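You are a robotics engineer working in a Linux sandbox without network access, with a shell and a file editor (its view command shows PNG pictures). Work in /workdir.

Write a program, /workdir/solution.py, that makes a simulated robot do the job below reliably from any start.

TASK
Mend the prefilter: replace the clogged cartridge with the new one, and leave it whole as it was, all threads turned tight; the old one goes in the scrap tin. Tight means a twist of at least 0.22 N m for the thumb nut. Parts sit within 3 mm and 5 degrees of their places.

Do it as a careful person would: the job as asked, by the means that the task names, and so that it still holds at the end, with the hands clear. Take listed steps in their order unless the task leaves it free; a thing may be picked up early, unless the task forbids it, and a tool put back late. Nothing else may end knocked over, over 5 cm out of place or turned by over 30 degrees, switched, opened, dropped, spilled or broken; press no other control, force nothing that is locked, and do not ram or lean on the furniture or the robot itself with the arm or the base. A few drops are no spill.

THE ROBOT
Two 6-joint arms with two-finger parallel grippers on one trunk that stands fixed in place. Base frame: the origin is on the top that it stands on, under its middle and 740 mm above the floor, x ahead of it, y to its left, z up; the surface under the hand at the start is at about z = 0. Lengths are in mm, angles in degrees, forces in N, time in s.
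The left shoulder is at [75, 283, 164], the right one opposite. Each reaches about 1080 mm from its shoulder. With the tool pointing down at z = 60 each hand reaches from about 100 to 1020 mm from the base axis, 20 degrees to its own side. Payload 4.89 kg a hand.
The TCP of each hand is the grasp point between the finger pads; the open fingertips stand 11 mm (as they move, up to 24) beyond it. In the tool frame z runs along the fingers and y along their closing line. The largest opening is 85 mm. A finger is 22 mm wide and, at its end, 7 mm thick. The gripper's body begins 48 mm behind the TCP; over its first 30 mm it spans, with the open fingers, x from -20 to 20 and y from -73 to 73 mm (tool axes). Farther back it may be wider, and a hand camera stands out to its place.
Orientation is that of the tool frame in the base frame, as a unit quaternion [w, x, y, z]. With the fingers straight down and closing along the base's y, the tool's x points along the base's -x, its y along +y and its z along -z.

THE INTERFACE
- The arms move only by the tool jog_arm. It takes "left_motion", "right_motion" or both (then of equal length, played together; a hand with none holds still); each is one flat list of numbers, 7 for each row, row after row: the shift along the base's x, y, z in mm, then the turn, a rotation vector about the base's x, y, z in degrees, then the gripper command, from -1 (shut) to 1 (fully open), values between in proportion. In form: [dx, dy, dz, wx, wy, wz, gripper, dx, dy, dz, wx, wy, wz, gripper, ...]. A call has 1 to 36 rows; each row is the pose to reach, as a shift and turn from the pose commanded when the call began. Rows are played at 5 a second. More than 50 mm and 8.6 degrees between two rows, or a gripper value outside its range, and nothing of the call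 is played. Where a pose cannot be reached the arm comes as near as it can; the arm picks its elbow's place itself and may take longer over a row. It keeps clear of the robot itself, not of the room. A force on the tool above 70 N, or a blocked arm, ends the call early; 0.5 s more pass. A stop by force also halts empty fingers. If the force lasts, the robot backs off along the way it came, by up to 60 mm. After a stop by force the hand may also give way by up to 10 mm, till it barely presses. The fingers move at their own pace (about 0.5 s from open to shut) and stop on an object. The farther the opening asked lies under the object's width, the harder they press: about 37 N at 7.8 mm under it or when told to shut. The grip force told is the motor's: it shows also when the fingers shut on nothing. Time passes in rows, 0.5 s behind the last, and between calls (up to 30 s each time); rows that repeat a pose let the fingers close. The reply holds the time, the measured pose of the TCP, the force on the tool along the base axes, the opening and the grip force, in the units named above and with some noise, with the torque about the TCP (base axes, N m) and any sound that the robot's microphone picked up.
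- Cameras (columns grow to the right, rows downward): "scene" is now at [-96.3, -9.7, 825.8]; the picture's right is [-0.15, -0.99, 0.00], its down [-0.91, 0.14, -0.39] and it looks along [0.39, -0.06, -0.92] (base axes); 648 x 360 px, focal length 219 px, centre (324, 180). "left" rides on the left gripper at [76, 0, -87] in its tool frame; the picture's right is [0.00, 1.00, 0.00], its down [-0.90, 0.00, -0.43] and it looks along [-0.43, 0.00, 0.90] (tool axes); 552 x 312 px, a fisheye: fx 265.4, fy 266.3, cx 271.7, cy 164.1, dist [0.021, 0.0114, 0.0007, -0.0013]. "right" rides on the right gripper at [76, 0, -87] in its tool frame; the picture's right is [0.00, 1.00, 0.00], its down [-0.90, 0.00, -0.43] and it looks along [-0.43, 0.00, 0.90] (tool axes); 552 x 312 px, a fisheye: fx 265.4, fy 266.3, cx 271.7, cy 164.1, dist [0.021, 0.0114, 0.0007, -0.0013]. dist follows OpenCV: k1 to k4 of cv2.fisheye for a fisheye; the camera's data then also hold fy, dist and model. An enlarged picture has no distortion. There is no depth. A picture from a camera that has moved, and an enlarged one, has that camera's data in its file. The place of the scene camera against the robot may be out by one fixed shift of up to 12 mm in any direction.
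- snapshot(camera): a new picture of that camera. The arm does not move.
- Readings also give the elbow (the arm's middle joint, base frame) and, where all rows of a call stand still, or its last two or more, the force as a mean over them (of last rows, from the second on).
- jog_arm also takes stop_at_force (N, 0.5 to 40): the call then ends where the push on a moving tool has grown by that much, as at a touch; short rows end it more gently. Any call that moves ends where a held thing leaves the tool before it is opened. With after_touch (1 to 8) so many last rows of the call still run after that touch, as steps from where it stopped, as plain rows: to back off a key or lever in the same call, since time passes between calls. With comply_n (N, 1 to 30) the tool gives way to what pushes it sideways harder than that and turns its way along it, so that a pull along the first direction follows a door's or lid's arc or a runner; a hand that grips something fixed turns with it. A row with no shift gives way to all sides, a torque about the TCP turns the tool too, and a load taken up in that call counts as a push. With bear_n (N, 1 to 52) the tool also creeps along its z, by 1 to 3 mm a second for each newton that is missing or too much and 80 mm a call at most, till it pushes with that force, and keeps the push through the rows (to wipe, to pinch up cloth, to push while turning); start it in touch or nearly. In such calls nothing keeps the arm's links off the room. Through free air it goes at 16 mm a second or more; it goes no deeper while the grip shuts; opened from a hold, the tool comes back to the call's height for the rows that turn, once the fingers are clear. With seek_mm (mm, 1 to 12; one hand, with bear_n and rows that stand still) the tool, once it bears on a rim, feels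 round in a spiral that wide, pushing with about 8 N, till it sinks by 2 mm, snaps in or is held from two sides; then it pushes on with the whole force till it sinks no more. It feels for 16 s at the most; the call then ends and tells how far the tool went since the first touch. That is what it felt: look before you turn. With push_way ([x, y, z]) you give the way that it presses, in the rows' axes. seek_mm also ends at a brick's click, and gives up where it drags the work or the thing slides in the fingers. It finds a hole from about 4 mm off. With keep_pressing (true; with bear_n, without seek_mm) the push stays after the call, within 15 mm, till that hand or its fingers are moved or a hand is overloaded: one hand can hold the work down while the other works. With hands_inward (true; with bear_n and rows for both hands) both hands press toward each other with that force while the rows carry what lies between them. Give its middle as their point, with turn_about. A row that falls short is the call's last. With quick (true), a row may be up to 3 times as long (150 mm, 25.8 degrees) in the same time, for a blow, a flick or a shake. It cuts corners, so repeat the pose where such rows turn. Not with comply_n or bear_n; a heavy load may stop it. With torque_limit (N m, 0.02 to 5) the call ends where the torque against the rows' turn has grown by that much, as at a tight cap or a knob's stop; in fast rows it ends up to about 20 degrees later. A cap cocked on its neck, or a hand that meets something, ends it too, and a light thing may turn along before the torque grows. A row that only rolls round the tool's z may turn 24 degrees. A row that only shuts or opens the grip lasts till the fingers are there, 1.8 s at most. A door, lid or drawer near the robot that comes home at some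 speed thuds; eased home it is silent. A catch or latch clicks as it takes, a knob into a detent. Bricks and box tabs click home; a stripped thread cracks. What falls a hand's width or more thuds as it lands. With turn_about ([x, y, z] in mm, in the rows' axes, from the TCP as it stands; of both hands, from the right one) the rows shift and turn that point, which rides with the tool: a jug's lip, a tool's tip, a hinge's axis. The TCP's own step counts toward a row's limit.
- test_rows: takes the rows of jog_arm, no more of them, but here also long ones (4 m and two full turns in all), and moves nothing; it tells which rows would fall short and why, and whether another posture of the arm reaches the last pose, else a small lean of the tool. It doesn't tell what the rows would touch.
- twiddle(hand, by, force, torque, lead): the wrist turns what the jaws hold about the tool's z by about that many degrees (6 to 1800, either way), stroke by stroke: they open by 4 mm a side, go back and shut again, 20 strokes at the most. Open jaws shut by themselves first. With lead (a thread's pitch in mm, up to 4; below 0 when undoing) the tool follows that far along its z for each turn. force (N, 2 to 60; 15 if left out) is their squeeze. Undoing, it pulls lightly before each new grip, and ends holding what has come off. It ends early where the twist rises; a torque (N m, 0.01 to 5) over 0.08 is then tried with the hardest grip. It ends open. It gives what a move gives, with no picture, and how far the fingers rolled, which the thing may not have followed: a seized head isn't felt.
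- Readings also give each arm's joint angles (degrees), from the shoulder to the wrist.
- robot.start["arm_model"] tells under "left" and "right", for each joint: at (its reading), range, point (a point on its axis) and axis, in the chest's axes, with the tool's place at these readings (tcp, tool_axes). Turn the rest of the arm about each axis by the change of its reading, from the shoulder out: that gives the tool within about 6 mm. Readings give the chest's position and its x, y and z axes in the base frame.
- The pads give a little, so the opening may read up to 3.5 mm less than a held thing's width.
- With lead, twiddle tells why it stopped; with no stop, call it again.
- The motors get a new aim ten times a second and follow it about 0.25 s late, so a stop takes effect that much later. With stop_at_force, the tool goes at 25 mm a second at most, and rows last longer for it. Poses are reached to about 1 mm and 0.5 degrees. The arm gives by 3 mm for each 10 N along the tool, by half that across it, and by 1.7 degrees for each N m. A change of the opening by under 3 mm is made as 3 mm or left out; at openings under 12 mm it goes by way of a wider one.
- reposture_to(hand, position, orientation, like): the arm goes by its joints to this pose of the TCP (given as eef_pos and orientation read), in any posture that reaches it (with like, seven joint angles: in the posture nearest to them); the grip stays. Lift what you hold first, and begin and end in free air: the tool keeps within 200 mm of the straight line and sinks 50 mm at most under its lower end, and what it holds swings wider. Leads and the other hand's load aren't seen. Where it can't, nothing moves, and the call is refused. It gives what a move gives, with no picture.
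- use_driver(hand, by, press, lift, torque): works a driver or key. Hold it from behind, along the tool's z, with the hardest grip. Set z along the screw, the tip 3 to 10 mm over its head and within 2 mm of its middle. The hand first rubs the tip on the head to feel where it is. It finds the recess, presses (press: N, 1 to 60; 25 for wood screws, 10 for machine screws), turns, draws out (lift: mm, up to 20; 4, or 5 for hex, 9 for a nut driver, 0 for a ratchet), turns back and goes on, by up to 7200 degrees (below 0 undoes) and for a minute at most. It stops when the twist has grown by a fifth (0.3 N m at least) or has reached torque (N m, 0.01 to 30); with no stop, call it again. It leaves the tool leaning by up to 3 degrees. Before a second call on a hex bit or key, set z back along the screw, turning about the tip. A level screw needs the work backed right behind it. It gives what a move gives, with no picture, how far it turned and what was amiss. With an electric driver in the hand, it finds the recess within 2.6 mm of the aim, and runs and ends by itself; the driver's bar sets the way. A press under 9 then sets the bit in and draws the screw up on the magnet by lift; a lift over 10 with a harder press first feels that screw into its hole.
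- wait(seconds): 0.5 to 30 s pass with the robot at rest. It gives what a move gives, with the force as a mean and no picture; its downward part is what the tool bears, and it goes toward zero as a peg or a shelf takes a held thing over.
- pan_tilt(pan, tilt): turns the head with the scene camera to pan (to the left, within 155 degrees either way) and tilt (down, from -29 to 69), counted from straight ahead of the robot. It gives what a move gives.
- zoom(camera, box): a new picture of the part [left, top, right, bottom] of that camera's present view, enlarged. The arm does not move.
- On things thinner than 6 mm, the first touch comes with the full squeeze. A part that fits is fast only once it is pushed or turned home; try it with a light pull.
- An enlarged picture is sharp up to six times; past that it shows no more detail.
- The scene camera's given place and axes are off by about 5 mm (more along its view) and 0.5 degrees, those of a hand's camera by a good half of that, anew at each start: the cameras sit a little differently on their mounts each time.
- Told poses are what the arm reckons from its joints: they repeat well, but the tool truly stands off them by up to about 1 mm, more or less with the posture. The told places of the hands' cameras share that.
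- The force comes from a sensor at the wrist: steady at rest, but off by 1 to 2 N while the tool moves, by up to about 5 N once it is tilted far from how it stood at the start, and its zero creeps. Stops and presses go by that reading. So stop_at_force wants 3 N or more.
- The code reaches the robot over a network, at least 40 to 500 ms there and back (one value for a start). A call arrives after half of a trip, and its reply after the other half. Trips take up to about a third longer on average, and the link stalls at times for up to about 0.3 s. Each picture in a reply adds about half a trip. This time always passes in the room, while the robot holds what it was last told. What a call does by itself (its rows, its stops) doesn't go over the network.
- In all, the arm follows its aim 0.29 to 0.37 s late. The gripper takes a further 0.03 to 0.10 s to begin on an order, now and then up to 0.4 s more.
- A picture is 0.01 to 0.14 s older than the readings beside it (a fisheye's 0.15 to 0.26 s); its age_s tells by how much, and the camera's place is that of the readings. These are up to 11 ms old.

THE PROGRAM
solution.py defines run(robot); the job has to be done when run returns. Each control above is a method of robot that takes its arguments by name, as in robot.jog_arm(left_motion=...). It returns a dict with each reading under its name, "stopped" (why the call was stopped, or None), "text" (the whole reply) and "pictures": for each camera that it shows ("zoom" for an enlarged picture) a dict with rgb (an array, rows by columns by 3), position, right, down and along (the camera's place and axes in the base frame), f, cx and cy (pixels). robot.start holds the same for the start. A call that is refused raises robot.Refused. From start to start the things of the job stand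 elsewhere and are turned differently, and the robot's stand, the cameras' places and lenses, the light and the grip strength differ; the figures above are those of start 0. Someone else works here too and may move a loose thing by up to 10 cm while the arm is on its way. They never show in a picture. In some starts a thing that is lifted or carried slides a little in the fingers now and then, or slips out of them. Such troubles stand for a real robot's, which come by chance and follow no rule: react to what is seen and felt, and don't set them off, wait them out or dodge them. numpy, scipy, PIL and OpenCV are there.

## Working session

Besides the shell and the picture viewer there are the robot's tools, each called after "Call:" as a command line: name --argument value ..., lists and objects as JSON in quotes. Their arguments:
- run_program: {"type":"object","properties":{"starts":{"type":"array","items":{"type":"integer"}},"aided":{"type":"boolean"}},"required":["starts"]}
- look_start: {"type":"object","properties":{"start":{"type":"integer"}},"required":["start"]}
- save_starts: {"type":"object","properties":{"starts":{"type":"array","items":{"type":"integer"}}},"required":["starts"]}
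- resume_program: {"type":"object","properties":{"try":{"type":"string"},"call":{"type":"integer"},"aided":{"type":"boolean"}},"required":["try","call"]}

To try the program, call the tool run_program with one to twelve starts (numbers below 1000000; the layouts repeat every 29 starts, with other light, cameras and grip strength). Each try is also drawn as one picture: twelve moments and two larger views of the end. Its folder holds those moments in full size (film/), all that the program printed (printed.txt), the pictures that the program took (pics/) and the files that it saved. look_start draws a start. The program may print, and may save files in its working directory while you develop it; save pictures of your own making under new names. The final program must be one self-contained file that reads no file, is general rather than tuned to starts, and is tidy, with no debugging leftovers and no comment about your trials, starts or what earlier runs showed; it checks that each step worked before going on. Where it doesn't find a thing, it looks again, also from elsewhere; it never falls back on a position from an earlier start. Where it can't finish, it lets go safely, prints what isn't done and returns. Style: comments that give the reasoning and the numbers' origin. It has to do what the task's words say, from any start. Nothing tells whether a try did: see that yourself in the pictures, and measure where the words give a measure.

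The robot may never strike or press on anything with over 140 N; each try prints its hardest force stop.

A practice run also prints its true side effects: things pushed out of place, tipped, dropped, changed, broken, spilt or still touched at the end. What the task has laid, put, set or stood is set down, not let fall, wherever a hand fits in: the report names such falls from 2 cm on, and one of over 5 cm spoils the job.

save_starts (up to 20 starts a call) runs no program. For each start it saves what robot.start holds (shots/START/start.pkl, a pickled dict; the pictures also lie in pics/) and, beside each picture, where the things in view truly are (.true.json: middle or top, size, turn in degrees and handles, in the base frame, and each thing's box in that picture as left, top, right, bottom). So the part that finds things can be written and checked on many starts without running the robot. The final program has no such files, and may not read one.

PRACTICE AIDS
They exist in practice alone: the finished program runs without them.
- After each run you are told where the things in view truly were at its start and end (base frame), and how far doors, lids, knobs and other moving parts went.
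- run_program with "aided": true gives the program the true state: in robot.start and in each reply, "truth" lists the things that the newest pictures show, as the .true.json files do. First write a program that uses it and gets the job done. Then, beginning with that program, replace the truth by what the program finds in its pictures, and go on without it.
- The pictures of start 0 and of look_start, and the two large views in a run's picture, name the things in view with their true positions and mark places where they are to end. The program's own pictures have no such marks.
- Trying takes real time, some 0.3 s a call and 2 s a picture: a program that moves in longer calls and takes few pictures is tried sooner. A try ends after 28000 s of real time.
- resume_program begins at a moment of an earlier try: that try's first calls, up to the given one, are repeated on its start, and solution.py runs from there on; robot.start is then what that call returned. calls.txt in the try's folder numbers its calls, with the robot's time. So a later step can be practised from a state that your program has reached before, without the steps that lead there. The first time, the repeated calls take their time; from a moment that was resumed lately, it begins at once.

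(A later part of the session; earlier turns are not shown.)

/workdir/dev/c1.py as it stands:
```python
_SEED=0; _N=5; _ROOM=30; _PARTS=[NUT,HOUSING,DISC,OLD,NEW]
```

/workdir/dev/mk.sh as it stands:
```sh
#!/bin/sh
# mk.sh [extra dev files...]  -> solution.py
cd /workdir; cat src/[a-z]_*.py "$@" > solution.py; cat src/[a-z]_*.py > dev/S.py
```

```bash
cd /workdir && sed -n 1,380p src/d_job.py
```

```text
# ------------------------------------------------------------------- the job

BENCH, BENCH_REACH = np.array([330.0, -20, 0]), 360     # what the head camera searches
# Arm, x, y and yaw from which the hands look at the rest: behind the filter,
# to the sides, and back at the arms' own bases.
LOOKOUTS = (('left', 330, 60, 0), ('left', 400, 380, 0), ('left', 300, 150, 135),
            ('right', 380, -230, 0), ('right', 330, -100, -135))
# What an upright hand cannot reach: round the arms' bases and the head's post.
UNREACHED = ((60, 420, 250), (60, -420, 250), (0, 0, 100))
MEETING = np.array([440.0, 20, 430])    # where the hands pass a part, well over the leaflet
STROKE = 280        # of the wrist's 350 degrees
TRIES = 6           # goes at one step before giving up


class Job:
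    def __init__(self, robot):
        self.robot = robot
        readings = dict(robot.start)
        self.left, self.right = (Arm(robot, readings, side) for side in ('left', 'right'))
        self.arm = self.left        # the one at work; the other one rests
        self.places = {}            # each part's foot, as last seen
        self.fallen = {}            # the axes of those that do not stand
        self.rod = None
        self.tin = None             # middle, yaw
        self.head_shift = np.zeros(3)       # what the head camera is off by
        self.cells = grid(BENCH, BENCH_REACH)
        self.bare = None            # for each cell, how far the bench is bare round it
        self.aim = None             # the pose that a hand last set out for
        self.shunned = []           # those that led to a mishap in this step
        self.scrapped = False       # whether the clogged cartridge has been stood in the tin
        self.picked_at = None       # where a fallen part was picked up

    @property
    def other(self):
        return self.right if self.arm is self.left else self.left

    # Where things are.

    def on_rod(self, part):
        return apart(self.places[part], self.rod) < 12

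    def fitted(self, part):
        foot = self.places[part]
        return apart(foot, self.rod) < 2.5 and abs(foot[2] - part.seat) < 1.8

    def in_tin(self, point):
        middle, yaw = self.tin
        return (np.abs((point - middle) @ turn(yaw * UP))[:2] < TIN_SIZE / 2).all()

    def middle(self, part):
        return middle_of(part, self.places[part], self.fallen.get(part, PLUMB))

    def note(self, part, foot, axes=PLUMB):
        self.fallen.pop(part, None)
        floor = TIN_FLOOR * self.in_tin(foot)
        if tilt_of(axes) > 12:
            self.fallen[part] = axes
        elif abs(foot[2] - floor) < 8:      # the floor's height is better known than seen
            foot = at_height(foot, floor)
        self.places[part] = foot

    def taken(self, part, middle):
        """Whether another part is there: by their edges the two cartridges are alike."""
        return any(np.linalg.norm(middle - self.middle(other)) < 25 and not self.on_rod(other)
                   for other in self.places if other is not part)

    def obstacles(self, but):
        """Everything but one part, as upright cylinders: x, y, radius, height."""
        # The filter's base with half of its spigots, its rod, and the tin's walls.
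        things = [(*self.rod[:2], 60, 30), (*self.rod[:2], 4, ROD_TOP)]
        middle, yaw = self.tin
        for k in np.linspace(-1, 1, 25):
            for point in ((k, 1), (k, -1), (1, k), (-1, k)):
                things.append((*middle[:2] + turn(yaw * UP)[:2, :2] @ (point * TIN_SIZE / 2), 3, TIN_RIM))
        for part in set(self.places) - {but}:
            axis, radius = self.fallen.get(part, PLUMB)[:, 2], part.solids[0][0] + 1
            for x, y, z in self.places[part] + np.linspace(0, part.height, 5)[:, None] * axis:
                things.append((x, y, radius, z + radius * np.hypot(*axis[:2])))
        return np.array(things)

    # Looking for them.

    def survey(self):
        """The bench through the head camera, with both arms out of its way."""
        self.arm.rest()
        view = View(self.arm.call('snapshot', camera='scene')['pictures']['scene'])
        corners = view.project(BENCH + np.array([[x, y, 0] for x in (-260, 290) for y in (-400, 400)]))
        box = np.r_[np.maximum(corners.min(0), 0), np.minimum(corners.max(0), view.log.shape[1::-1])]
        picture = self.arm.call('zoom', camera='scene', box=[int(edge) for edge in box])['pictures']['zoom']
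        return View({**picture, 'position': picture['position'] + self.head_shift})

    def views(self):
        """One view of the bench after another, each with the middle of what it shows."""
        yield self.survey(), BENCH
        for side, x, y, yaw in LOOKOUTS:
            self.use(getattr(self, side))
            way = self.arm.route(Pose(np.array([x, y, 380.0]), yaw))
            if way:
                self.arm.travel(way)
                yield self.arm.snapshot(), (x, y, 0) + 150 * turn(yaw * UP)[:, 0]

    def seek(self, part):
        """Roughly where a part stands on the bench."""
        for view, centre in self.views():
            for foot in guesses(view, part, centre, BENCH_REACH):
                return foot
        raise Mishap(f'the {part.name} is nowhere to be seen')

    def seek_tin(self):
        for view, centre in self.views():
            middle, yaw, score = find_tin(view, centre, BENCH_REACH - 60)
            if score > 0.72:            # the leaflet's panels and the planks make up to 0.6
                self.tin = middle, yaw
                return
        raise Mishap('the scrap tin is nowhere to be seen')

    def confirm(self, part, feet, slack=8):
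        """Enlarge each guess and note the first at which the part really stands, if any."""
        for foot in feet:
            if not self.taken(part, middle_of(part, foot, PLUMB)):
                seen = self.arm.inspect(part, foot, rise=slack / 2)
                # The height tells a part from its picture in the leaflet, and its head from its foot.
                if seen and abs(seen.foot[2] - foot[2]) < slack:
                    self.note(part, seen.foot)
                    return True
        return False

    def glance(self):
        """Look round from where the hand is, and note what has been moved."""
        view = self.arm.snapshot()
        middle, yaw, score = find_tin(view, self.tin[0], 110)
        if score > 0.72:
            self.tin = middle, yaw
        for part, foot in self.places.items():
            if part is not self.arm.held and part not in self.fallen and not self.on_rod(part):
                feet = guesses(view, part, foot, 110)
                if all(apart(guess, foot) > 10 for guess in feet):
                    self.confirm(part, feet[:1])
        return view

    def identify(self, part, middle):
        """Look at a spot from two sides, and note the part's pose if that is what lies there."""
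        points = [Pose(at_height(middle - back * turn(yaw * UP)[:, 0], TRAVEL), yaw)
                  for back in (0, 100, 200) for yaw in (0, -90, 90, -160, 160)]
        first = self.reach(points)
        if first is None:
            return False
        views = [self.arm.close_up(middle, part.height / 2 + 55)]
        found = pose_guesses(views[0], part, at_height(middle, 0), part.height / 2 + 30)[:10]
        if found and self.reach([point for point in points if point.yaw != first.yaw]):
            views.append(self.arm.close_up(middle, part.height / 2 + 55))
        sightings = [measure_lying(views, part, foot, axes) for _, foot, axes in found]
        for foot, axes, quality, _ in sorted(sightings, key=lambda s: -s.quality):
            # Wrong guesses come to 0.4, a clear housing to 0.55, the other parts to 0.7.
            if quality > 0.48 and not self.taken(part, middle_of(part, foot, axes)):
                self.note(part, foot, axes)
                return True
        return False

    def search(self, part):
        """Find a part that may have been moved or have fallen, over or not."""
        last, checked = self.places[part], [self.rod]
        if apart(last, self.rod) < 60 and self.reach([Pose(at_height(self.rod, TRAVEL), 0)]):
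            if self.confirm(part, [at_height(self.rod, part.seat + 6 * (part is NUT))], slack=10):
                return
        for view, centre in self.views():
            poses = [(foot, PLUMB) for foot in guesses(view, part, centre, BENCH_REACH)]
            poses += [guess[1:] for guess in pose_guesses(view, part, centre, BENCH_REACH)]
            spots = []
            for middle in (middle_of(part, *pose) for pose in poses):
                if all(apart(middle, spot) > 35 for spot in checked + spots) and not self.taken(part, middle):
                    spots.append(middle)
            for middle in sorted(spots[:6], key=lambda spot: apart(spot, last)):
                checked.append(middle)
                if self.identify(part, middle):
                    return
        raise Mishap(f'the {part.name} is nowhere to be seen')

    # Choosing an arm and a pose.

    def use(self, arm):
        if arm is not self.arm:
            self.arm.rest()
            self.arm = arm

    def reach(self, poses, back=0):
        """Bring a hand over the first of these poses that it can get to, and return that."""
        poses = sorted(poses, key=lambda pose: any(
            np.linalg.norm(pose.position - bad.position) < 25 and np.trace(axes_of(pose).T @ axes_of(bad)) > 2.85
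            for bad in self.shunned))       # a trace of 2.85 is a turn of 22 degrees
        for first in range(0, len(poses), 10):
            for arm in [self.arm] if self.arm.held else [self.arm, self.other]:
                self.use(arm)
                for pose in poses[first:first + 10]:
                    way = arm.route(pose, back)
                    if way:
                        self.aim = pose
                        arm.travel(way)
                        return pose
        return None

    def awkwardness(self, pose, width, things):
        """How little room these obstacles leave the open hand; under 10 is ample."""
        middles, radii = hand_balls(pose, width + PLAY)
        aside = np.linalg.norm(middles[:, None, :2] - things[:, :2], axis=2) - things[:, 2]
        above = middles[:, 2:] - things[:, 3]
        gaps = (np.hypot(aside.clip(0), above.clip(0)) + np.maximum(aside, above).clip(max=0)).min(1) - radii
        # The leaflet slopes back from somewhere behind the filter: the less that way the better.
        behind = (middles @ (1, 0, -0.6) + radii).max() - self.rod[0] - 80
        return (((20 - gaps).clip(0) ** 2).sum() / 40 + 50 * (gaps.min() < 1)
                + max(behind, 0) / 4 + abs(pose.yaw) / 12)

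    def square_grasps(self, part):
        """Poses that grip a standing part's top from straight above, the roomiest first."""
        foot, things = self.places[part], self.obstacles(part)
        things = things[np.linalg.norm(things[:, :2] - foot[:2], axis=1) > 12]     # not the stack it is in
        poses = [Pose(foot + (part.height + part.lift) * UP, yaw) for yaw in range(-135, 136, 15)]
        return sorted(poses, key=lambda pose: self.awkwardness(pose, part.width, things))

    def skew_grasps(self, part):
        """Poses that grip a part askew, the best first: by its top, or crosswise round its widest."""
        foot, axis = self.places[part], self.fallen.get(part, PLUMB)[:, 2]
        radius, bottom, top, lobe = part.solids[0]
        floor = max(lowest(part, foot, self.fallen.get(part, PLUMB)), 0) + 2.5
        things, ranked = self.obstacles(part), []
        leans = [(0, 0), *product((15, 30), range(0, 360, 30))]
        for lean, bearing in leans:
            way = turn(bearing * UP) @ turn([0, lean, 0]) @ -UP
            skew = between(axis, -way)
            if 5 < skew < 40:
                # The pads' last 8 mm take the top; it is then stood up with the hand leaning by skew.
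                heights, bite, width, fee = [part.height + part.lift + 8 - TIPS], 8, part.width, skew ** 2 / 40
            elif skew > 70:
                heights = (bottom + top) / 2 + np.array([0, -20, 15] if top - bottom > 50 else [0])
                bite, width, fee = TIPS, 2 * (radius + lobe), 30
            else:
                continue
            # The jaws shut across the part's axis; along the tool it leaves them free.
            lines = ([np.cross(axis, way) / np.sin(np.radians(skew))] if skew < 174 else
                     [axes_of(pointing(foot, yaw, way))[:, 1] for yaw in range(0, 180, 30)])
            for jaws in (side * across for across in lines for side in (1, -1)):
                axes = np.c_[np.cross(jaws, way), jaws, way]
                # How far the fingers' corners hang under the middle between their tips.
                hang = 11 * abs(axes[2, 0]) + (width / 2 + PLAY / 2 + 7) * abs(axes[2, 1])
                options = []
                # Off-centre, a finger may get in beside a wall; it rolls a lying cylinder aside.
                for height, aside in product(heights, (0, 6, -6, 15, -15)[:5 if top - bottom > 50 else 3]):
                    point = foot + height * axis + aside * jaws
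                    depth = min(bite, (point[2] - hang - floor) / -way[2])
                    pose = pose_of(point + (depth - TIPS) * way, axes)
                    cost = self.awkwardness(pose, width, things) + abs(aside) + 4 * max(8 - depth, 0)
                    options.append((cost, pose))
                cost, pose = min(options, key=lambda option: option[0])
                # A top that faces the camera leaves the other hand little room.
                cost += fee + lean ** 2 / 40 + 8 * (axis @ axes[:, 0] > 0.8)
                ranked.append((cost, pose))
                if abs(pose.yaw) > 120:         # the wrist may have to go the other way round
                    ranked.append((cost + 5, pose._replace(yaw=pose.yaw - np.copysign(360, pose.yaw))))
        return [pose for _, pose in sorted(ranked, key=lambda option: option[0])]

    # Getting ready.

    def get_ready(self):
        self.right.rest()
        self.left.rest()
        self.arm.call('pan_tilt', pan=-5, tilt=64)      # the bench between the two shoulders
        rough = self.seek(FILTER)
        for arm in (self.right, self.left):
            self.use(arm)
            self.calibrate(rough)
        self.rod = self.left.rod
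        self.places = {part: at_height(self.rod, part.seat) for part in (NUT, HOUSING, DISC, OLD)}
        for guess in guesses(self.survey(), FILTER, self.rod, 0)[:1]:
            self.head_shift += self.rod - guess
        self.bare = bare_bench(self.survey(), self.cells)
        self.seek_tin()
        self.places[NEW] = self.seek(NEW)

    def calibrate(self, rough):
        """Find the rod's axis and the camera's mount together.

        The filter stands still while the wrist turns over it, so whatever of it
        seems to turn along is the camera's error; two heights part the camera's
        shift from its turn.
        """
        arm = self.arm
        arm.travel_to(Pose(at_height(rough, TRAVEL), 0))
        found = guesses(arm.snapshot(), FILTER, rough, 20)
        if not found:
            raise Mishap('the hand camera does not see the prefilter')
        rod, views, sightings = found[0], [], []
        low = FILTER.height + HOVER
        for z, yaw in ((TRAVEL, 0), (TRAVEL, -100), (low, -100), (low, 0), (low, 100)):
            arm.settle(Pose(at_height(rod, z), yaw), 100)
            views.append(arm.close_up(rod + 165 * UP, 58))
            sightings.append(measure(views[-1], FILTER, rod, rise=4))
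            if sightings[-1] is None:
                raise Mishap('the hand camera cannot make out the prefilter')
        # First without the turn: each view shows the rod off by the camera's shift.
        matrix = np.vstack([np.c_[np.eye(3)[:, :2], -view.hand[1]] for view in views])
        x, y, *shift = np.linalg.lstsq(matrix, np.concatenate([s.foot for s in sightings]), rcond=None)[0]
        for view in views:
            view.mount = arm.mount + np.r_[shift, 0, 0, 0]
        best = fit(views, FILTER, np.array([x, y, 0]), sightings[-1].axes, rise=0.6, calibrate=True)
        if best.quality < 0.6:
            raise Mishap('the views of the prefilter do not agree')
        arm.rod, arm.mount = at_height(best.foot, 0), best.mount

    # Picking up.

    def approach(self, part):
        """Bring the open hand close over the part.  Tells whether it stands there to be gripped."""
        for _ in range(4):
            foot = self.places[part]
            pose = None if part in self.fallen else self.reach(self.square_grasps(part))
            if pose is None:
                break
            self.arm.open_for(part.width)
            if not self.on_rod(part):
                if not self.confirm(part, guesses(self.glance(), part, foot, 110)):
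                    break
                if apart(self.places[part], foot) > 10:
                    continue        # it has been moved: choose arm and yaw anew
            self.arm.lower(Pose(self.places[part] + (part.height + HOVER) * UP, pose.yaw))
            if not self.confirm(part, [self.places[part]], slack=6):
                break
            if apart(self.places[part], self.arm.tcp) < 10:
                return True
        return False

    def grip(self, part):
        """From close over the part, take hold of it."""
        arm, foot = self.arm, self.places[part]
        if part is NUT and self.on_rod(part):
            foot = at_height(arm.rod, foot[2])
        yaw = arm.pose.yaw
        arm.settle(Pose(at_height(foot, arm.tcp[2]), yaw))
        pose = Pose(foot + (part.height + part.lift) * UP, yaw)
        if arm.feel(pose, 8):
            raise Mishap(f'the fingers met something beside the {part.name}')
        arm.settle(pose)
        arm.clamp(part, part.width)

    def fetch(self, part):
        """Get the part squarely into the fingers, wherever it is and however it lies."""
        for _ in range(4):
            if self.approach(part):
                return self.grip(part)
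            self.search(part)
            if part in self.fallen or not self.reach(self.square_grasps(part)):
                self.grip_askew(part)
                if self.arm.skew > 60:
                    return self.hand_over()
                self.park()
        raise Mishap(f'the {part.name} keeps getting away')

    def grip_askew(self, part):
        """Take hold of a part that has fallen over, or that only a leaning hand can reach."""
        pose = self.reach(self.skew_grasps(part), back=60)
        if pose is None:
            raise Mishap(f'the {part.name} is out of reach')
        arm, axis = self.arm, self.fallen.get(part, PLUMB)[:, 2]
        radius, _, _, lobe = part.solids[0]
        width = 2 * (radius + lobe) if between(axis, -axes_of(pose)[:, 2]) > 60 else part.width
        arm.open_for(width)
        arm.lower(backed(pose, 60))
        # Fingers that are stopped a little short may still get a hold.
        if arm.feel(pose, 10) and np.linalg.norm(arm.tcp - pose.position) > 16:
            raise Mishap(f'the fingers met something beside the {part.name}')
        arm.clamp(part, width)
        self.picked_at = arm.pose
        # The jaws have centred it between them.
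        arm.grasp = (self.places[part] - arm.tcp) @ arm.tool * (1, 0, 1), axis @ arm.tool

    def hand_over(self):
        """Pass a part that is held crosswise to the other hand, which takes it squarely by its top."""
        giver, taker, part = self.arm, self.other, self.arm.held
        # Each hand leans toward the other by half of the part's skew, and aslant
        # across the bench: straight across, the wrists' joints would line up.
```

```bash
cd /workdir && sed -n 381,740p src/d_job.py
```

```text
        ahead = turn((55 if giver is self.right else 235) * UP)[:, 0]
        ahead, down = np.sin(np.radians(giver.skew / 2)) * ahead, np.cos(np.radians(giver.skew / 2)) * -UP
        offers = [pointing(MEETING, yaw, ahead + down) for yaw in range(-210, 211, 15)]
        offers.sort(key=lambda pose: between(axes_of(pose) @ giver.grasp[1], ahead - down) + abs(pose.yaw) / 8)
        giver.rise()
        if self.reach(offers[:8]) is None:
            raise Mishap(f'the {part.name} cannot be held out to the other hand')
        try:
            self.take_from(giver, taker)
            giver.open_for(giver.width)
            self.arm = taker
        finally:
            idle = self.other
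            idle.open_for(giver.width if idle is giver else part.width)
            if np.linalg.norm(idle.tcp - MEETING) < 200:
                idle.go(backed(idle.pose, 70), 60)
            idle.rest()

    def take_from(self, giver, taker):
        part, foot, axes = giver.held, giver.foot, giver.part_axes
        reach = part.height + part.lift
        middles, radii = (values[:-6] for values in hand_balls(giver.pose, giver.width + PLAY))

        def cost(pose):
            own, sizes = (values[:-6] for values in hand_balls(pose, part.width + PLAY))
            gap = (np.linalg.norm(own[:, None] - middles, axis=2) - sizes[:, None] - radii).min()
            return abs(pose.yaw) / 30 - min(gap, 15)

        poses = [pointing(foot + reach * axes[:, 2], yaw, -axes[:, 2]) for yaw in range(-195, 196, 15)]
        pose, way = next(((pose, way) for pose in sorted(poses, key=cost)[:10]
                          if (way := taker.route(pose, back=110))), (None, None))
        if way is None:
            raise Mishap(f'the other hand cannot get at the {part.name}')
        taker.open_for(part.width)
        taker.travel(way)
        taker.go(backed(pose, HOVER - part.lift), 60)
        # Against the black hand it may not show; it is then where the giver reckons.
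        seen = taker.inspect(part, foot, axes, rise=4, tilt=6)
        if seen:
            pose = pointing(seen.foot + reach * seen.axes[:, 2], pose.yaw, -seen.axes[:, 2])
            taker.settle(backed(pose, HOVER - part.lift))
        if taker.feel(pose, 8):
            raise Mishap(f'the other hand met something beside the {part.name}')
        taker.clamp(part, part.width)

    # Putting down.

    def let_go(self):
        """Open the fingers, back off and see that the part stands."""
        arm, part = self.arm, self.arm.held
        self.note(part, arm.foot)
        arm.open_for(arm.width)
        arm.go(backed(arm.pose, HOVER - part.lift), 60)
        if not self.confirm(part, [self.places[part]], slack=6):
            self.search(part)

    def set_down(self, spot, yaw):
        """From over the spot, stand the held part on it."""
        arm = self.arm
        arm.check_grasp()
        arm.lower(arm.holding_at(spot + 15 * UP, yaw))
        if not arm.feel(arm.holding_at(spot - 10 * UP, yaw), 4, speed=15):
            raise Mishap(f'the {arm.held.name} felt nothing under it')
        self.let_go()

    def carry_over(self, places):
        """Bring the held part over the first place, a spot and a yaw, that is in reach."""
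        poses = [self.arm.holding_at(spot, yaw) for spot, yaw in places]
        pose = self.reach(poses)
        if pose is None:
            raise Mishap(f'there is no place in reach for the {self.arm.held.name}')
        return next(place for place, own in zip(places, poses) if own is pose)

    def room(self, part, spots):
        """How far each spot is from everything else."""
        things = np.vstack([self.obstacles(part), (*self.rod[:2], 80, 0), (*self.tin[0][:2], 60, 0)])
        return (np.linalg.norm(spots[..., None, :2] - things[:, :2], axis=-1) - things[:, 2]).min(-1)

    def parking_places(self):
        """Spots of bare bench for the held part, each with a yaw, the best first."""
        arm, things = self.arm, self.obstacles(self.arm.held)
        spots, bare = self.cells[::14, ::14].reshape(-1, 3), self.bare[::14, ::14].ravel()
        room = self.room(arm.held, spots)
        margin = np.min([np.hypot(*(spots[:, :2] - (x, y)).T) - radius for x, y, radius in UNREACHED], axis=0)
        # 85 from the next thing lets the open hand, 73 to each side, in at any yaw;
        # with a margin of 100 the part stays in easy reach if somebody moves it.
        score = (np.minimum(room, 85) + np.minimum(bare, 70) + np.minimum(margin, 100) / 2
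                 - np.linalg.norm(spots - self.rod, axis=1) / 10)
        free = np.flatnonzero((room > 45) & (bare > 40) & (margin > 20))
        ranked = []
        for k in free[np.argsort(-score[free])[:30]]:
            cost, yaw = min((self.awkwardness(arm.holding_at(spots[k], yaw), arm.width, things), yaw)
                            for yaw in range(-135, 136, 15))
            ranked.append((cost - score[k], spots[k], yaw))
        return [place[1:] for place in sorted(ranked, key=lambda place: place[0])]

    def park(self):
        """Stand the held part on free bench."""
        self.arm.rise()
        for _ in range(4):
            spot, yaw = self.carry_over(self.parking_places())
            self.glance()
            if self.room(self.arm.held, spot) > 45:
                return self.set_down(spot, yaw)
        raise Mishap(f'no spot stays free for the {self.arm.held.name}')

    def tin_places(self):
        """Spots on the tin's floor, from its middle outward, with 10 mm to spare at the walls."""
        middle, yaw = self.tin
        offsets = [(x, y, TIN_FLOOR) for x in (0, -18, 18, -35, 35) for y in (0, -20, 20)]
        return [(middle + turn(yaw * UP) @ offset, hand)
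                for offset in sorted(offsets, key=np.linalg.norm) for hand in (0, -70, 70, -135, 135)]

    def choose_arm_for_tin(self):
        self.seek_tin()
        for spot, yaw in self.tin_places():
            for arm in (self.left, self.right):
                if arm.route(Pose(spot + (OLD.height + OLD.lift) * UP, yaw)):
                    return self.use(arm)
        raise Mishap('the scrap tin is out of reach')

    def scrap(self):
        """Stand the held cartridge in the tin."""
        self.arm.rise()
        for _ in range(4):
            expected = self.tin[0]
            place = self.carry_over(self.tin_places())
            # The cartridge hides a side of the tin, so less of the rim has to do.
            middle, yaw, score = find_tin(self.arm.snapshot(), expected, 110)
            if score < 0.55:
                break
            self.tin = middle, yaw
            if apart(middle, expected) < 5:
                return self.set_down(*place)
        raise Mishap('the tin is not where it was')

    def check_square(self):
        arm = self.arm
        if not arm.check_grasp() or arm.skew > 20:
            raise Mishap(f'the {arm.held.name} does not sit in the fingers as it should')

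    def bring_over_rod(self):
        """Hold the part upright over the rod's tip, as it sits in the fingers now."""
        arm = self.arm
        arm.rise()
        arm.travel_to(arm.holding_at(at_height(arm.rod, CARRY), 0))
        self.check_square()
        arm.settle(arm.holding_at(at_height(arm.rod, ROD_TOP + 8), 0))

    def fit_on_rod(self):
        """Slide the held part down the rod to its seat."""
        arm, part = self.arm, self.arm.held
        self.bring_over_rod()
        goal = arm.holding_at(at_height(arm.rod, part.seat - 6), 0)
        for force in (8, 8, 15, 25):
            touched = arm.feel(goal, force)
            if not touched or arm.foot[2] > part.seat + 2.5:
                self.check_square()
            if touched and arm.foot[2] < part.seat + 2.5:
                return self.let_go()
            if touched:
                # It stands on a chamfer or a rim: feel round for the way in.
                arm.play([0, 0, 0, 0, 0, 0, arm.grip] * 3, bear_n=force, seek_mm=4)
            goal = arm.shifted((part.seat - 6 - arm.foot[2]) * UP)
        raise Mishap(f'the {part.name} does not go down to its seat')

    # The nut.

    def regrip_nut(self, wrist):
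        """Let go of the nut on the rod, wind the wrist back and grip it squarely again."""
        arm = self.arm
        arm.open_for(NUT.width)
        arm.wind_to(wrist)
        arm.settle(Pose(at_height(arm.rod, self.places[NUT][2] + NUT.height + NUT.lift), arm.pose.yaw))
        arm.clamp(NUT, NUT.width)

    def turn_nut(self, angle, **options):
        """Turn the held nut along its thread.  Tells whether a limit ended that."""
        before = self.arm.pose.yaw
        stopped = self.arm.spin(angle, lead=PITCH, **options)
        self.places[NUT] = self.places[NUT] + (self.arm.pose.yaw - before) / 360 * PITCH * UP
        return stopped

    def thread_holds(self):
        # The arm gives 3 mm for 10 N, so a nut on its thread stops this pull within 8 mm.
        return self.arm.feel(self.arm.shifted(8 * UP), 7, speed=15)

    def unscrew(self):
        """Turn the nut, held on the rod, till it comes off."""
        # The rod stands 12 mm out of the housing: no more turns than that can be needed.
        for _ in range(int((ROD_TOP - NUT.seat) / PITCH * 360 / STROKE)):
            self.regrip_nut(-STROKE / 2)
            self.turn_nut(STROKE, step=20)
            if not self.thread_holds():
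                self.arm.go(self.arm.shifted(15 * UP), 60)
                return self.arm.wind_to(0)
        raise Mishap('the nut does not come off')

    def start_thread(self):
        """Set the held nut on the rod's tip and turn it till the thread has caught."""
        arm = self.arm
        self.bring_over_rod()
        for _ in range(4):
            arm.wind_to(STROKE / 2)
            self.check_square()
            # The nut's own tilt shows only to 2 degrees; less than 4 is left to the thread.
            if arm.skew > 4 or np.hypot(*arm.grasp[0][:2]) > 2.5:
                raise Mishap('the nut has slid in the fingers')
            top = arm.grasp[0] + NUT.height * arm.grasp[1]
            arm.grasp = top + NUT.height * UP, -UP
            arm.settle(arm.holding_at(at_height(arm.rod, ROD_TOP + 5), arm.pose.yaw))
            if not arm.feel(arm.shifted(-18 * UP), 5, speed=10):
                raise Mishap('the nut missed the rod')
            # A nut that runs true takes next to no twist; a cocked one binds.
            binds = arm.spin(-STROKE, step=12, bear_n=5, torque_limit=0.15)
            self.note(NUT, arm.foot + 1.5 * UP)         # the push of 5 N bends the arm by that
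            if binds:
                arm.wind_to(STROKE / 2 + 20)
            if self.thread_holds():
                return
            arm.go(arm.shifted(8 * UP), 60)
        raise Mishap('the nut does not catch the thread')

    def screw_on(self):
        """Run the held nut down on the housing and tighten it."""
        if not self.on_rod(NUT) or not self.thread_holds():
            self.start_thread()
        self.let_go()
        if not self.on_rod(NUT):
            raise Mishap('the nut has fallen off the rod')
        self.grip(NUT)
        for _ in range(int((ROD_TOP - NUT.seat) / PITCH * 360 / STROKE)):
            self.regrip_nut(STROKE / 2)
            # Running takes 0.02 N m, so 0.14 is the seat.
            if self.turn_nut(-STROKE, step=12, torque_limit=0.14) and self.tighten():
                return self.let_go()
        raise Mishap('the nut does not come tight')

    def tighten(self):
        """Pull the seated nut tight with a fresh grip.  Tells whether it took the twist."""
        self.regrip_nut(60)
        # The twist's reading chatters by nearly as much as the twist itself, so the
        # limit is about twice the 0.22 N m asked for.  A few degrees more make sure
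        # of it and are well short of harming the thread.
        tight = self.turn_nut(-45, step=3, torque_limit=0.5)
        if tight:
            self.turn_nut(-10, step=2.5)
        return tight

    # The steps.  Each may be begun again after a mishap; whatever has fallen into
    # its place is then picked up and set down properly all the same.

    def take_off(self, part):
        if self.on_rod(part):
            self.fetch(part)
            if part is NUT and self.on_rod(part):
                self.unscrew()
            self.park()
        if self.on_rod(part):
            raise Mishap(f'the {part.name} is still on the rod')

    def discard(self):
        self.choose_arm_for_tin()
        self.fetch(OLD)
        self.scrap()
        self.scrapped = self.in_tin(self.middle(OLD))
        if not self.scrapped:
            raise Mishap('the clogged cartridge is not in the tin')

    def take_out(self):
        # Should it get lost on the way, the filter is mended first.
        if self.on_rod(OLD):
            self.discard()

    def put_on(self, part):
        self.fetch(part)
        self.fit_on_rod()
        if not self.fitted(part):
            raise Mishap(f'the {part.name} does not sit in its place')

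    def fasten(self):
        self.fetch(NUT)
        self.screw_on()
        if not self.fitted(NUT):
            raise Mishap('the nut is tight before it is down on the housing')

    def clear_up(self):
        self.arm.rise()
        self.glance()
        if not (self.scrapped and self.in_tin(self.middle(OLD))):
            self.discard()

    # Mishaps.

    def free_hand(self):
        """Leave the working hand empty and up, without letting anything fall.

        Returns the part that it has had to give up unseen, if any.
        """
        arm, part = self.arm, self.arm.held
        if arm.slipped:
            self.note(part, at_height(arm.foot, 0))
        elif part and arm.skew > 60:
            arm.travel_to(self.picked_at)
            arm.lower(backed(self.picked_at, 15))
            arm.feel(self.picked_at, 4)
        elif part and not (part is NUT and apart(arm.tcp, self.rod) < 12 and self.thread_holds()):
            arm.check_grasp()
            return self.park()
        if arm.grip == -1:
            arm.open_for(max(arm.opening, arm.width))
        arm.rise()
        if abs(arm.joint(-1)) > 135:
            arm.wind_to(0)
        return part

    def persist(self, step):
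        """Do a step, again after each mishap.  Tells whether it got done."""
        self.shunned = []
        for attempt in range(TRIES):
            try:
                lost = self.free_hand() if attempt else None
                if lost:
                    self.search(lost)
                step()
                return True
            except Mishap as mishap:
                print(f'Mishap: {mishap}.')
                self.shunned += [self.aim] if self.aim else []
        return False

    def stand_back(self):
        self.free_hand()
        self.arm.rest()


def run(robot):
    job = Job(robot)
    steps = [('find the things', job.get_ready),
             ('unscrew the thumb nut', lambda: job.take_off(NUT)),
             ('take off the housing', lambda: job.take_off(HOUSING)),
             ('take off the sealing disc', lambda: job.take_off(DISC)),
             ('take out the clogged cartridge', job.take_out),
             ('fit the new cartridge', lambda: job.put_on(NEW)),
             ('fit the sealing disc', lambda: job.put_on(DISC)),
             ('fit the housing', lambda: job.put_on(HOUSING)),
             ('screw the thumb nut tight', job.fasten),
             ('leave the clogged cartridge in the scrap tin', job.clear_up)]
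    while steps and job.persist(steps[0][1]):
        steps.pop(0)
    if not job.persist(job.stand_back):
        steps.append(('take the hands clear', None))
    print('Not done: ' + '; '.join(name for name, _ in steps) + '.' if steps else 'The prefilter is mended.')
```

```bash
cd /workdir && echo '_SEED=0; _N=2; _ROOM=30; _PARTS=[NUT,HOUSING,DISC,OLD,NEW]' > dev/c1.py && dev/mk.sh dev/dbg.py dev/x3.py dev/c1.py && python -c "import solution" && rm -f log.txt && echo ok
```

```text
ok
```

Call:
run_program --starts '[0]' --aided true

```text
start 0: the program ran to its end; ended at 962 s after 552 calls; force stops 0; side effects: none; picture: runs/026_start0/film.png
truly, at the start (base frame, mm): new cartridge middle [171.0, 98.0, 48.0], turned 122.0 degrees; sealing disc middle [340.0, 120.0, 130.0], turned -90.0 degrees; filter housing middle [340.0, 120.0, 94.0], turned -90.0 degrees; thumb nut middle [340.0, 120.0, 173.0], turned -90.0 degrees; clogged cartridge middle [340.0, 120.0, 74.0], turned -90.0 degrees; scrap top [317.0, -116.0, 4.0], turned 4.0 degrees; leaflet middle [555.0, 251.0, 133.0], turned -98.0 degrees; scrap tin middle [317.0, -116.0, 18.0], turned 4.0 degrees
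truly, at the end (base frame, mm): new cartridge middle [340.0, 120.0, 74.0], turned 135.0 degrees; sealing disc middle [340.0, 120.0, 130.0], turned -100.0 degrees; filter housing middle [340.0, 119.0, 94.0], turned -91.0 degrees; thumb nut middle [340.0, 120.0, 173.0], turned -154.0 degrees; clogged cartridge middle [335.0, -116.0, 52.0], turned -112.0 degrees; scrap top [319.0, -117.0, 4.0], turned 5.0 degrees; leaflet middle [555.0, 251.0, 133.0], turned -98.0 degrees
Mishap: dropped on purpose.
Mishap: dropped on purpose.
Mishap: the clogged cartridge slipped out of the fingers.
The prefilter is mended.
```

```bash
cd /workdir && grep -vE "^\[[0-9]+ #[0-9]+\]    (inspect|grasp top|opening|stop  )" runs/026_start0/log.txt | cut -c1-260 | head -120
```

```text
[0 #0] PLAN ['clogged cartridge', 'thumb nut']
[0 #2] get_ready left
[7 #8] calibrate right [345.  128.5   0. ]
[40 #30]    rod [340.3 120.4   0. ] mount [ 76.5   0.3 -88.4   0.1   0.   -0.1]
[47 #32] calibrate left [345.  128.5   0. ]
[74 #50]    rod [340.4 120.1   0. ] mount [ 75.8   2.4 -84.6  -0.   -0.3   0.3]
[81 #58]    tin [ 315.  -117.5    0. ] 4 0.97
[81 #60] take_off left thumb nut
[88 #61]    reach left P([340.4 120.1 190. ] yaw 0 lean 0) 0 of 19
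[94 #64] grip left thumb nut
[102 #69] clamp left thumb nut 37.6
[104 #70] unscrew left
[111 #75] clamp left thumb nut 37.6
[126 #83] clamp left thumb nut 37.6
[142 #91] clamp left thumb nut 37.6
[157 #99] clamp left thumb nut 37.6
[172 #107] clamp left thumb nut 37.6
[188 #115] clamp left thumb nut 37.6
[203 #123] clamp left thumb nut 37.6
[218 #131] clamp left thumb nut 37.6
[242 #141] TEXT ['heard: thud']
[246 #142] DROP thumb nut [351.2 -11.8   0. ] z 281 ang 99
[246 #142] PRINT Mishap: dropped on purpose.
[246 #142] free_hand left
[248 #143] search left thumb nut
[253 #147] identify left thumb nut [235.5  -5.   11. ]
[259 #148]    reach left P([235.5  -5.  310. ] yaw 0 lean 0) 0 of 15
[264 #150]    reach left P([235.5  -5.  310. ] yaw -90 lean 0) 0 of 12
[264 #151]    identified True | [243.4  -2.9  11. ] t180 q0.73 | [243.1  -3.   11. ] t0 q0.65 | [239.5  -3.8  13.4] t51 q0.55 ([243.0, -3.0, 11.0], 0.0, -68.0, 180)
[264 #151] take_off left thumb nut
[264 #151] take_off left housing
[269 #152]    reach left P([340.4 120.1 172. ] yaw 0 lean 0) 0 of 19
[274 #156] grip left housing
[284 #163] clamp left housing 36.1
[292 #166]    reach left P([390. 292. 146.] yaw 0 lean 0) 0 of 30
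[292 #167]    tin [ 313.5 -113.     0. ] 4 0.91
[292 #168] set_down left [390. 292.   0.] 0
[292 #168] check_grasp left
[308 #175] take_off left sealing disc
[313 #177]    reach left P([340.4 120.1 151. ] yaw 0 lean 0) 0 of 19
[319 #181] grip left sealing disc
[327 #186] clamp left sealing disc 22.0
[333 #189]    reach left P([474. -23.  30.] yaw 0 lean 0) 0 of 30
[333 #190]    tin [450.   4.   0.] 176 0.36
[333 #190] set_down left [474. -23.   0.] 0
[333 #190] check_grasp left
[349 #197] discard left
[357 #201]    tin [ 315.  -117.5    0. ] 4 0.97
[362 #202]    reach left P([340.4 120.1 128. ] yaw 0 lean 0) 0 of 19
[368 #206] grip left clogged cartridge
[376 #211] clamp left clogged cartridge 47.9
[378 #212] scrap left
[390 #217] TEXT ['heard: thud']
[393 #218] DROP clogged cartridge [227.8  45.6   0. ] z 264 ang 40
[393 #218] PRINT Mishap: dropped on purpose.
[393 #218] free_hand left
[394 #219] search left clogged cartridge
[399 #223] identify left clogged cartridge [196.5 -42.5  47.5]
[406 #224]    reach left P([196.5 -42.5 310. ] yaw 0 lean 0) 0 of 15
[410 #226]    reach left P([196.5 -42.5 310. ] yaw -90 lean 0) 0 of 12
[410 #227]    identified True | [202.8 -65.5  24. ] t90 q0.81 | [202.8 -65.5  24. ] t90 q0.81 ([203.0, -65.0, 23.0], -11.0, 136.0, 90)
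[410 #227] put_on left new cartridge
[414 #228]    reach left P([169.5  97.  102. ] yaw 0 lean 0) 0 of 19
[416 #230]    tin [ 310.5 -114.5    0. ] 4 0.4
[423 #234] grip left new cartridge
[433 #241] clamp left new cartridge 47.9
[435 #242] fit_on_rod left
[441 #244] check_grasp left
[456 #252] put_on left sealing disc
[461 #254]    reach left P([474.  -23.2  30. ] yaw 0 lean 0) 0 of 19
[463 #256]    tin [ 448.5 -117.5    0. ] 92 0.42
[473 #260] grip left sealing disc
[483 #267] clamp left sealing disc 22.0
[485 #268] fit_on_rod left
[492 #270] check_grasp left
[503 #278] put_on left housing
[507 #280]    reach left P([387.7 291.2 146. ] yaw 0 lean 0) 0 of 19
[509 #282]    tin [ 313.5 -111.5    0. ] 4 0.91
[515 #286] grip left housing
[525 #293] clamp left housing 36.1
[526 #294] fit_on_rod left
[533 #296] check_grasp left
[548 #304] fasten left
[548 #304] search left thumb nut
[554 #308] identify left thumb nut [271.5  -8.   11. ]
[560 #309]    reach left P([271.5  -8.  310. ] yaw 0 lean 0) 0 of 15
[564 #311]    reach left P([271.5  -8.  310. ] yaw -90 lean 0) 0 of 12
[564 #312]    identified True | [279.7  -7.1  11. ] t180 q0.71 | [281.5 -10.5  13.4] t51 q0.58 | [279.7  -7.8  11. ] t0 q0.58 ([279.0, -7.0, 11.0], 0.0, -93.0, 180)
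[564 #312] grip_askew left thumb nut
[571 #313]    reach left P([276.7  -1.9  26. ] yaw 30 lean 0) 0 of 81
[584 #317] clamp left thumb nut 37.7
[586 #318] hand_over left
[597 #321]    reach left P([440.  20. 430.] yaw 0 lean 90) 0 of 8
[597 #321] take_from left left right
[612 #329] clamp right thumb nut 37.6
[622 #334] screw_on right
[622 #334] start_thread right
[626 #335] check_grasp right
[631 #339] check_grasp right
[649 #349] grip right thumb nut
[659 #356] clamp right thumb nut 37.6
[667 #360] clamp right thumb nut 37.6
[683 #367] clamp right thumb nut 37.6
[700 #374] clamp right thumb nut 37.6
[718 #381] clamp right thumb nut 37.6
[734 #388] clamp right thumb nut 37.6
[750 #395] clamp right thumb nut 37.6
[766 #402] clamp right thumb nut 37.6
[773 #404]    stop stopped in row 20 (right hand): the torque grew by the amount asked; the commanded pose is now the measured one {'torque_limit': 0.14} [338.7 120.5 190.2] yaw -20.5 [-0.8, -1.3, 2.1] ([340.0, 120.0, 173.0], 162.0, -130.0, 0)
[773 #404] tighten right
[780 #409] clamp right thumb nut 37.6
[786 #411]    stop stopped in row 7 (right hand): the torque grew by the amount asked; the commanded pose is now the measured one {'torque_limit': 0.5} [340.1 120.4 189.1] yaw 94.8 [-1.4, -0.4, 2.2] ([340.0, 120.0, 173.0], 162.0, -146.0, 0)
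[788 #412]    tight True yaw 86.4 ([340.0, 120.0, 173.0], 162.0, -154.0, 0)
[791 #415] clear_up right
[793 #417]    tin [442.5  -6.5   0. ] 172 0.23
[793 #417] discard right
[799 #421]    tin [ 315.  -117.5    0. ] 4 0.97
[799 #421] search left clogged cartridge
[799 #423] identify left clogged cartridge [154.5 -75.5  47.5]
[808 #424]    reach left P([154.5 -75.5 310. ] yaw 0 lean 0) 0 of 15
```

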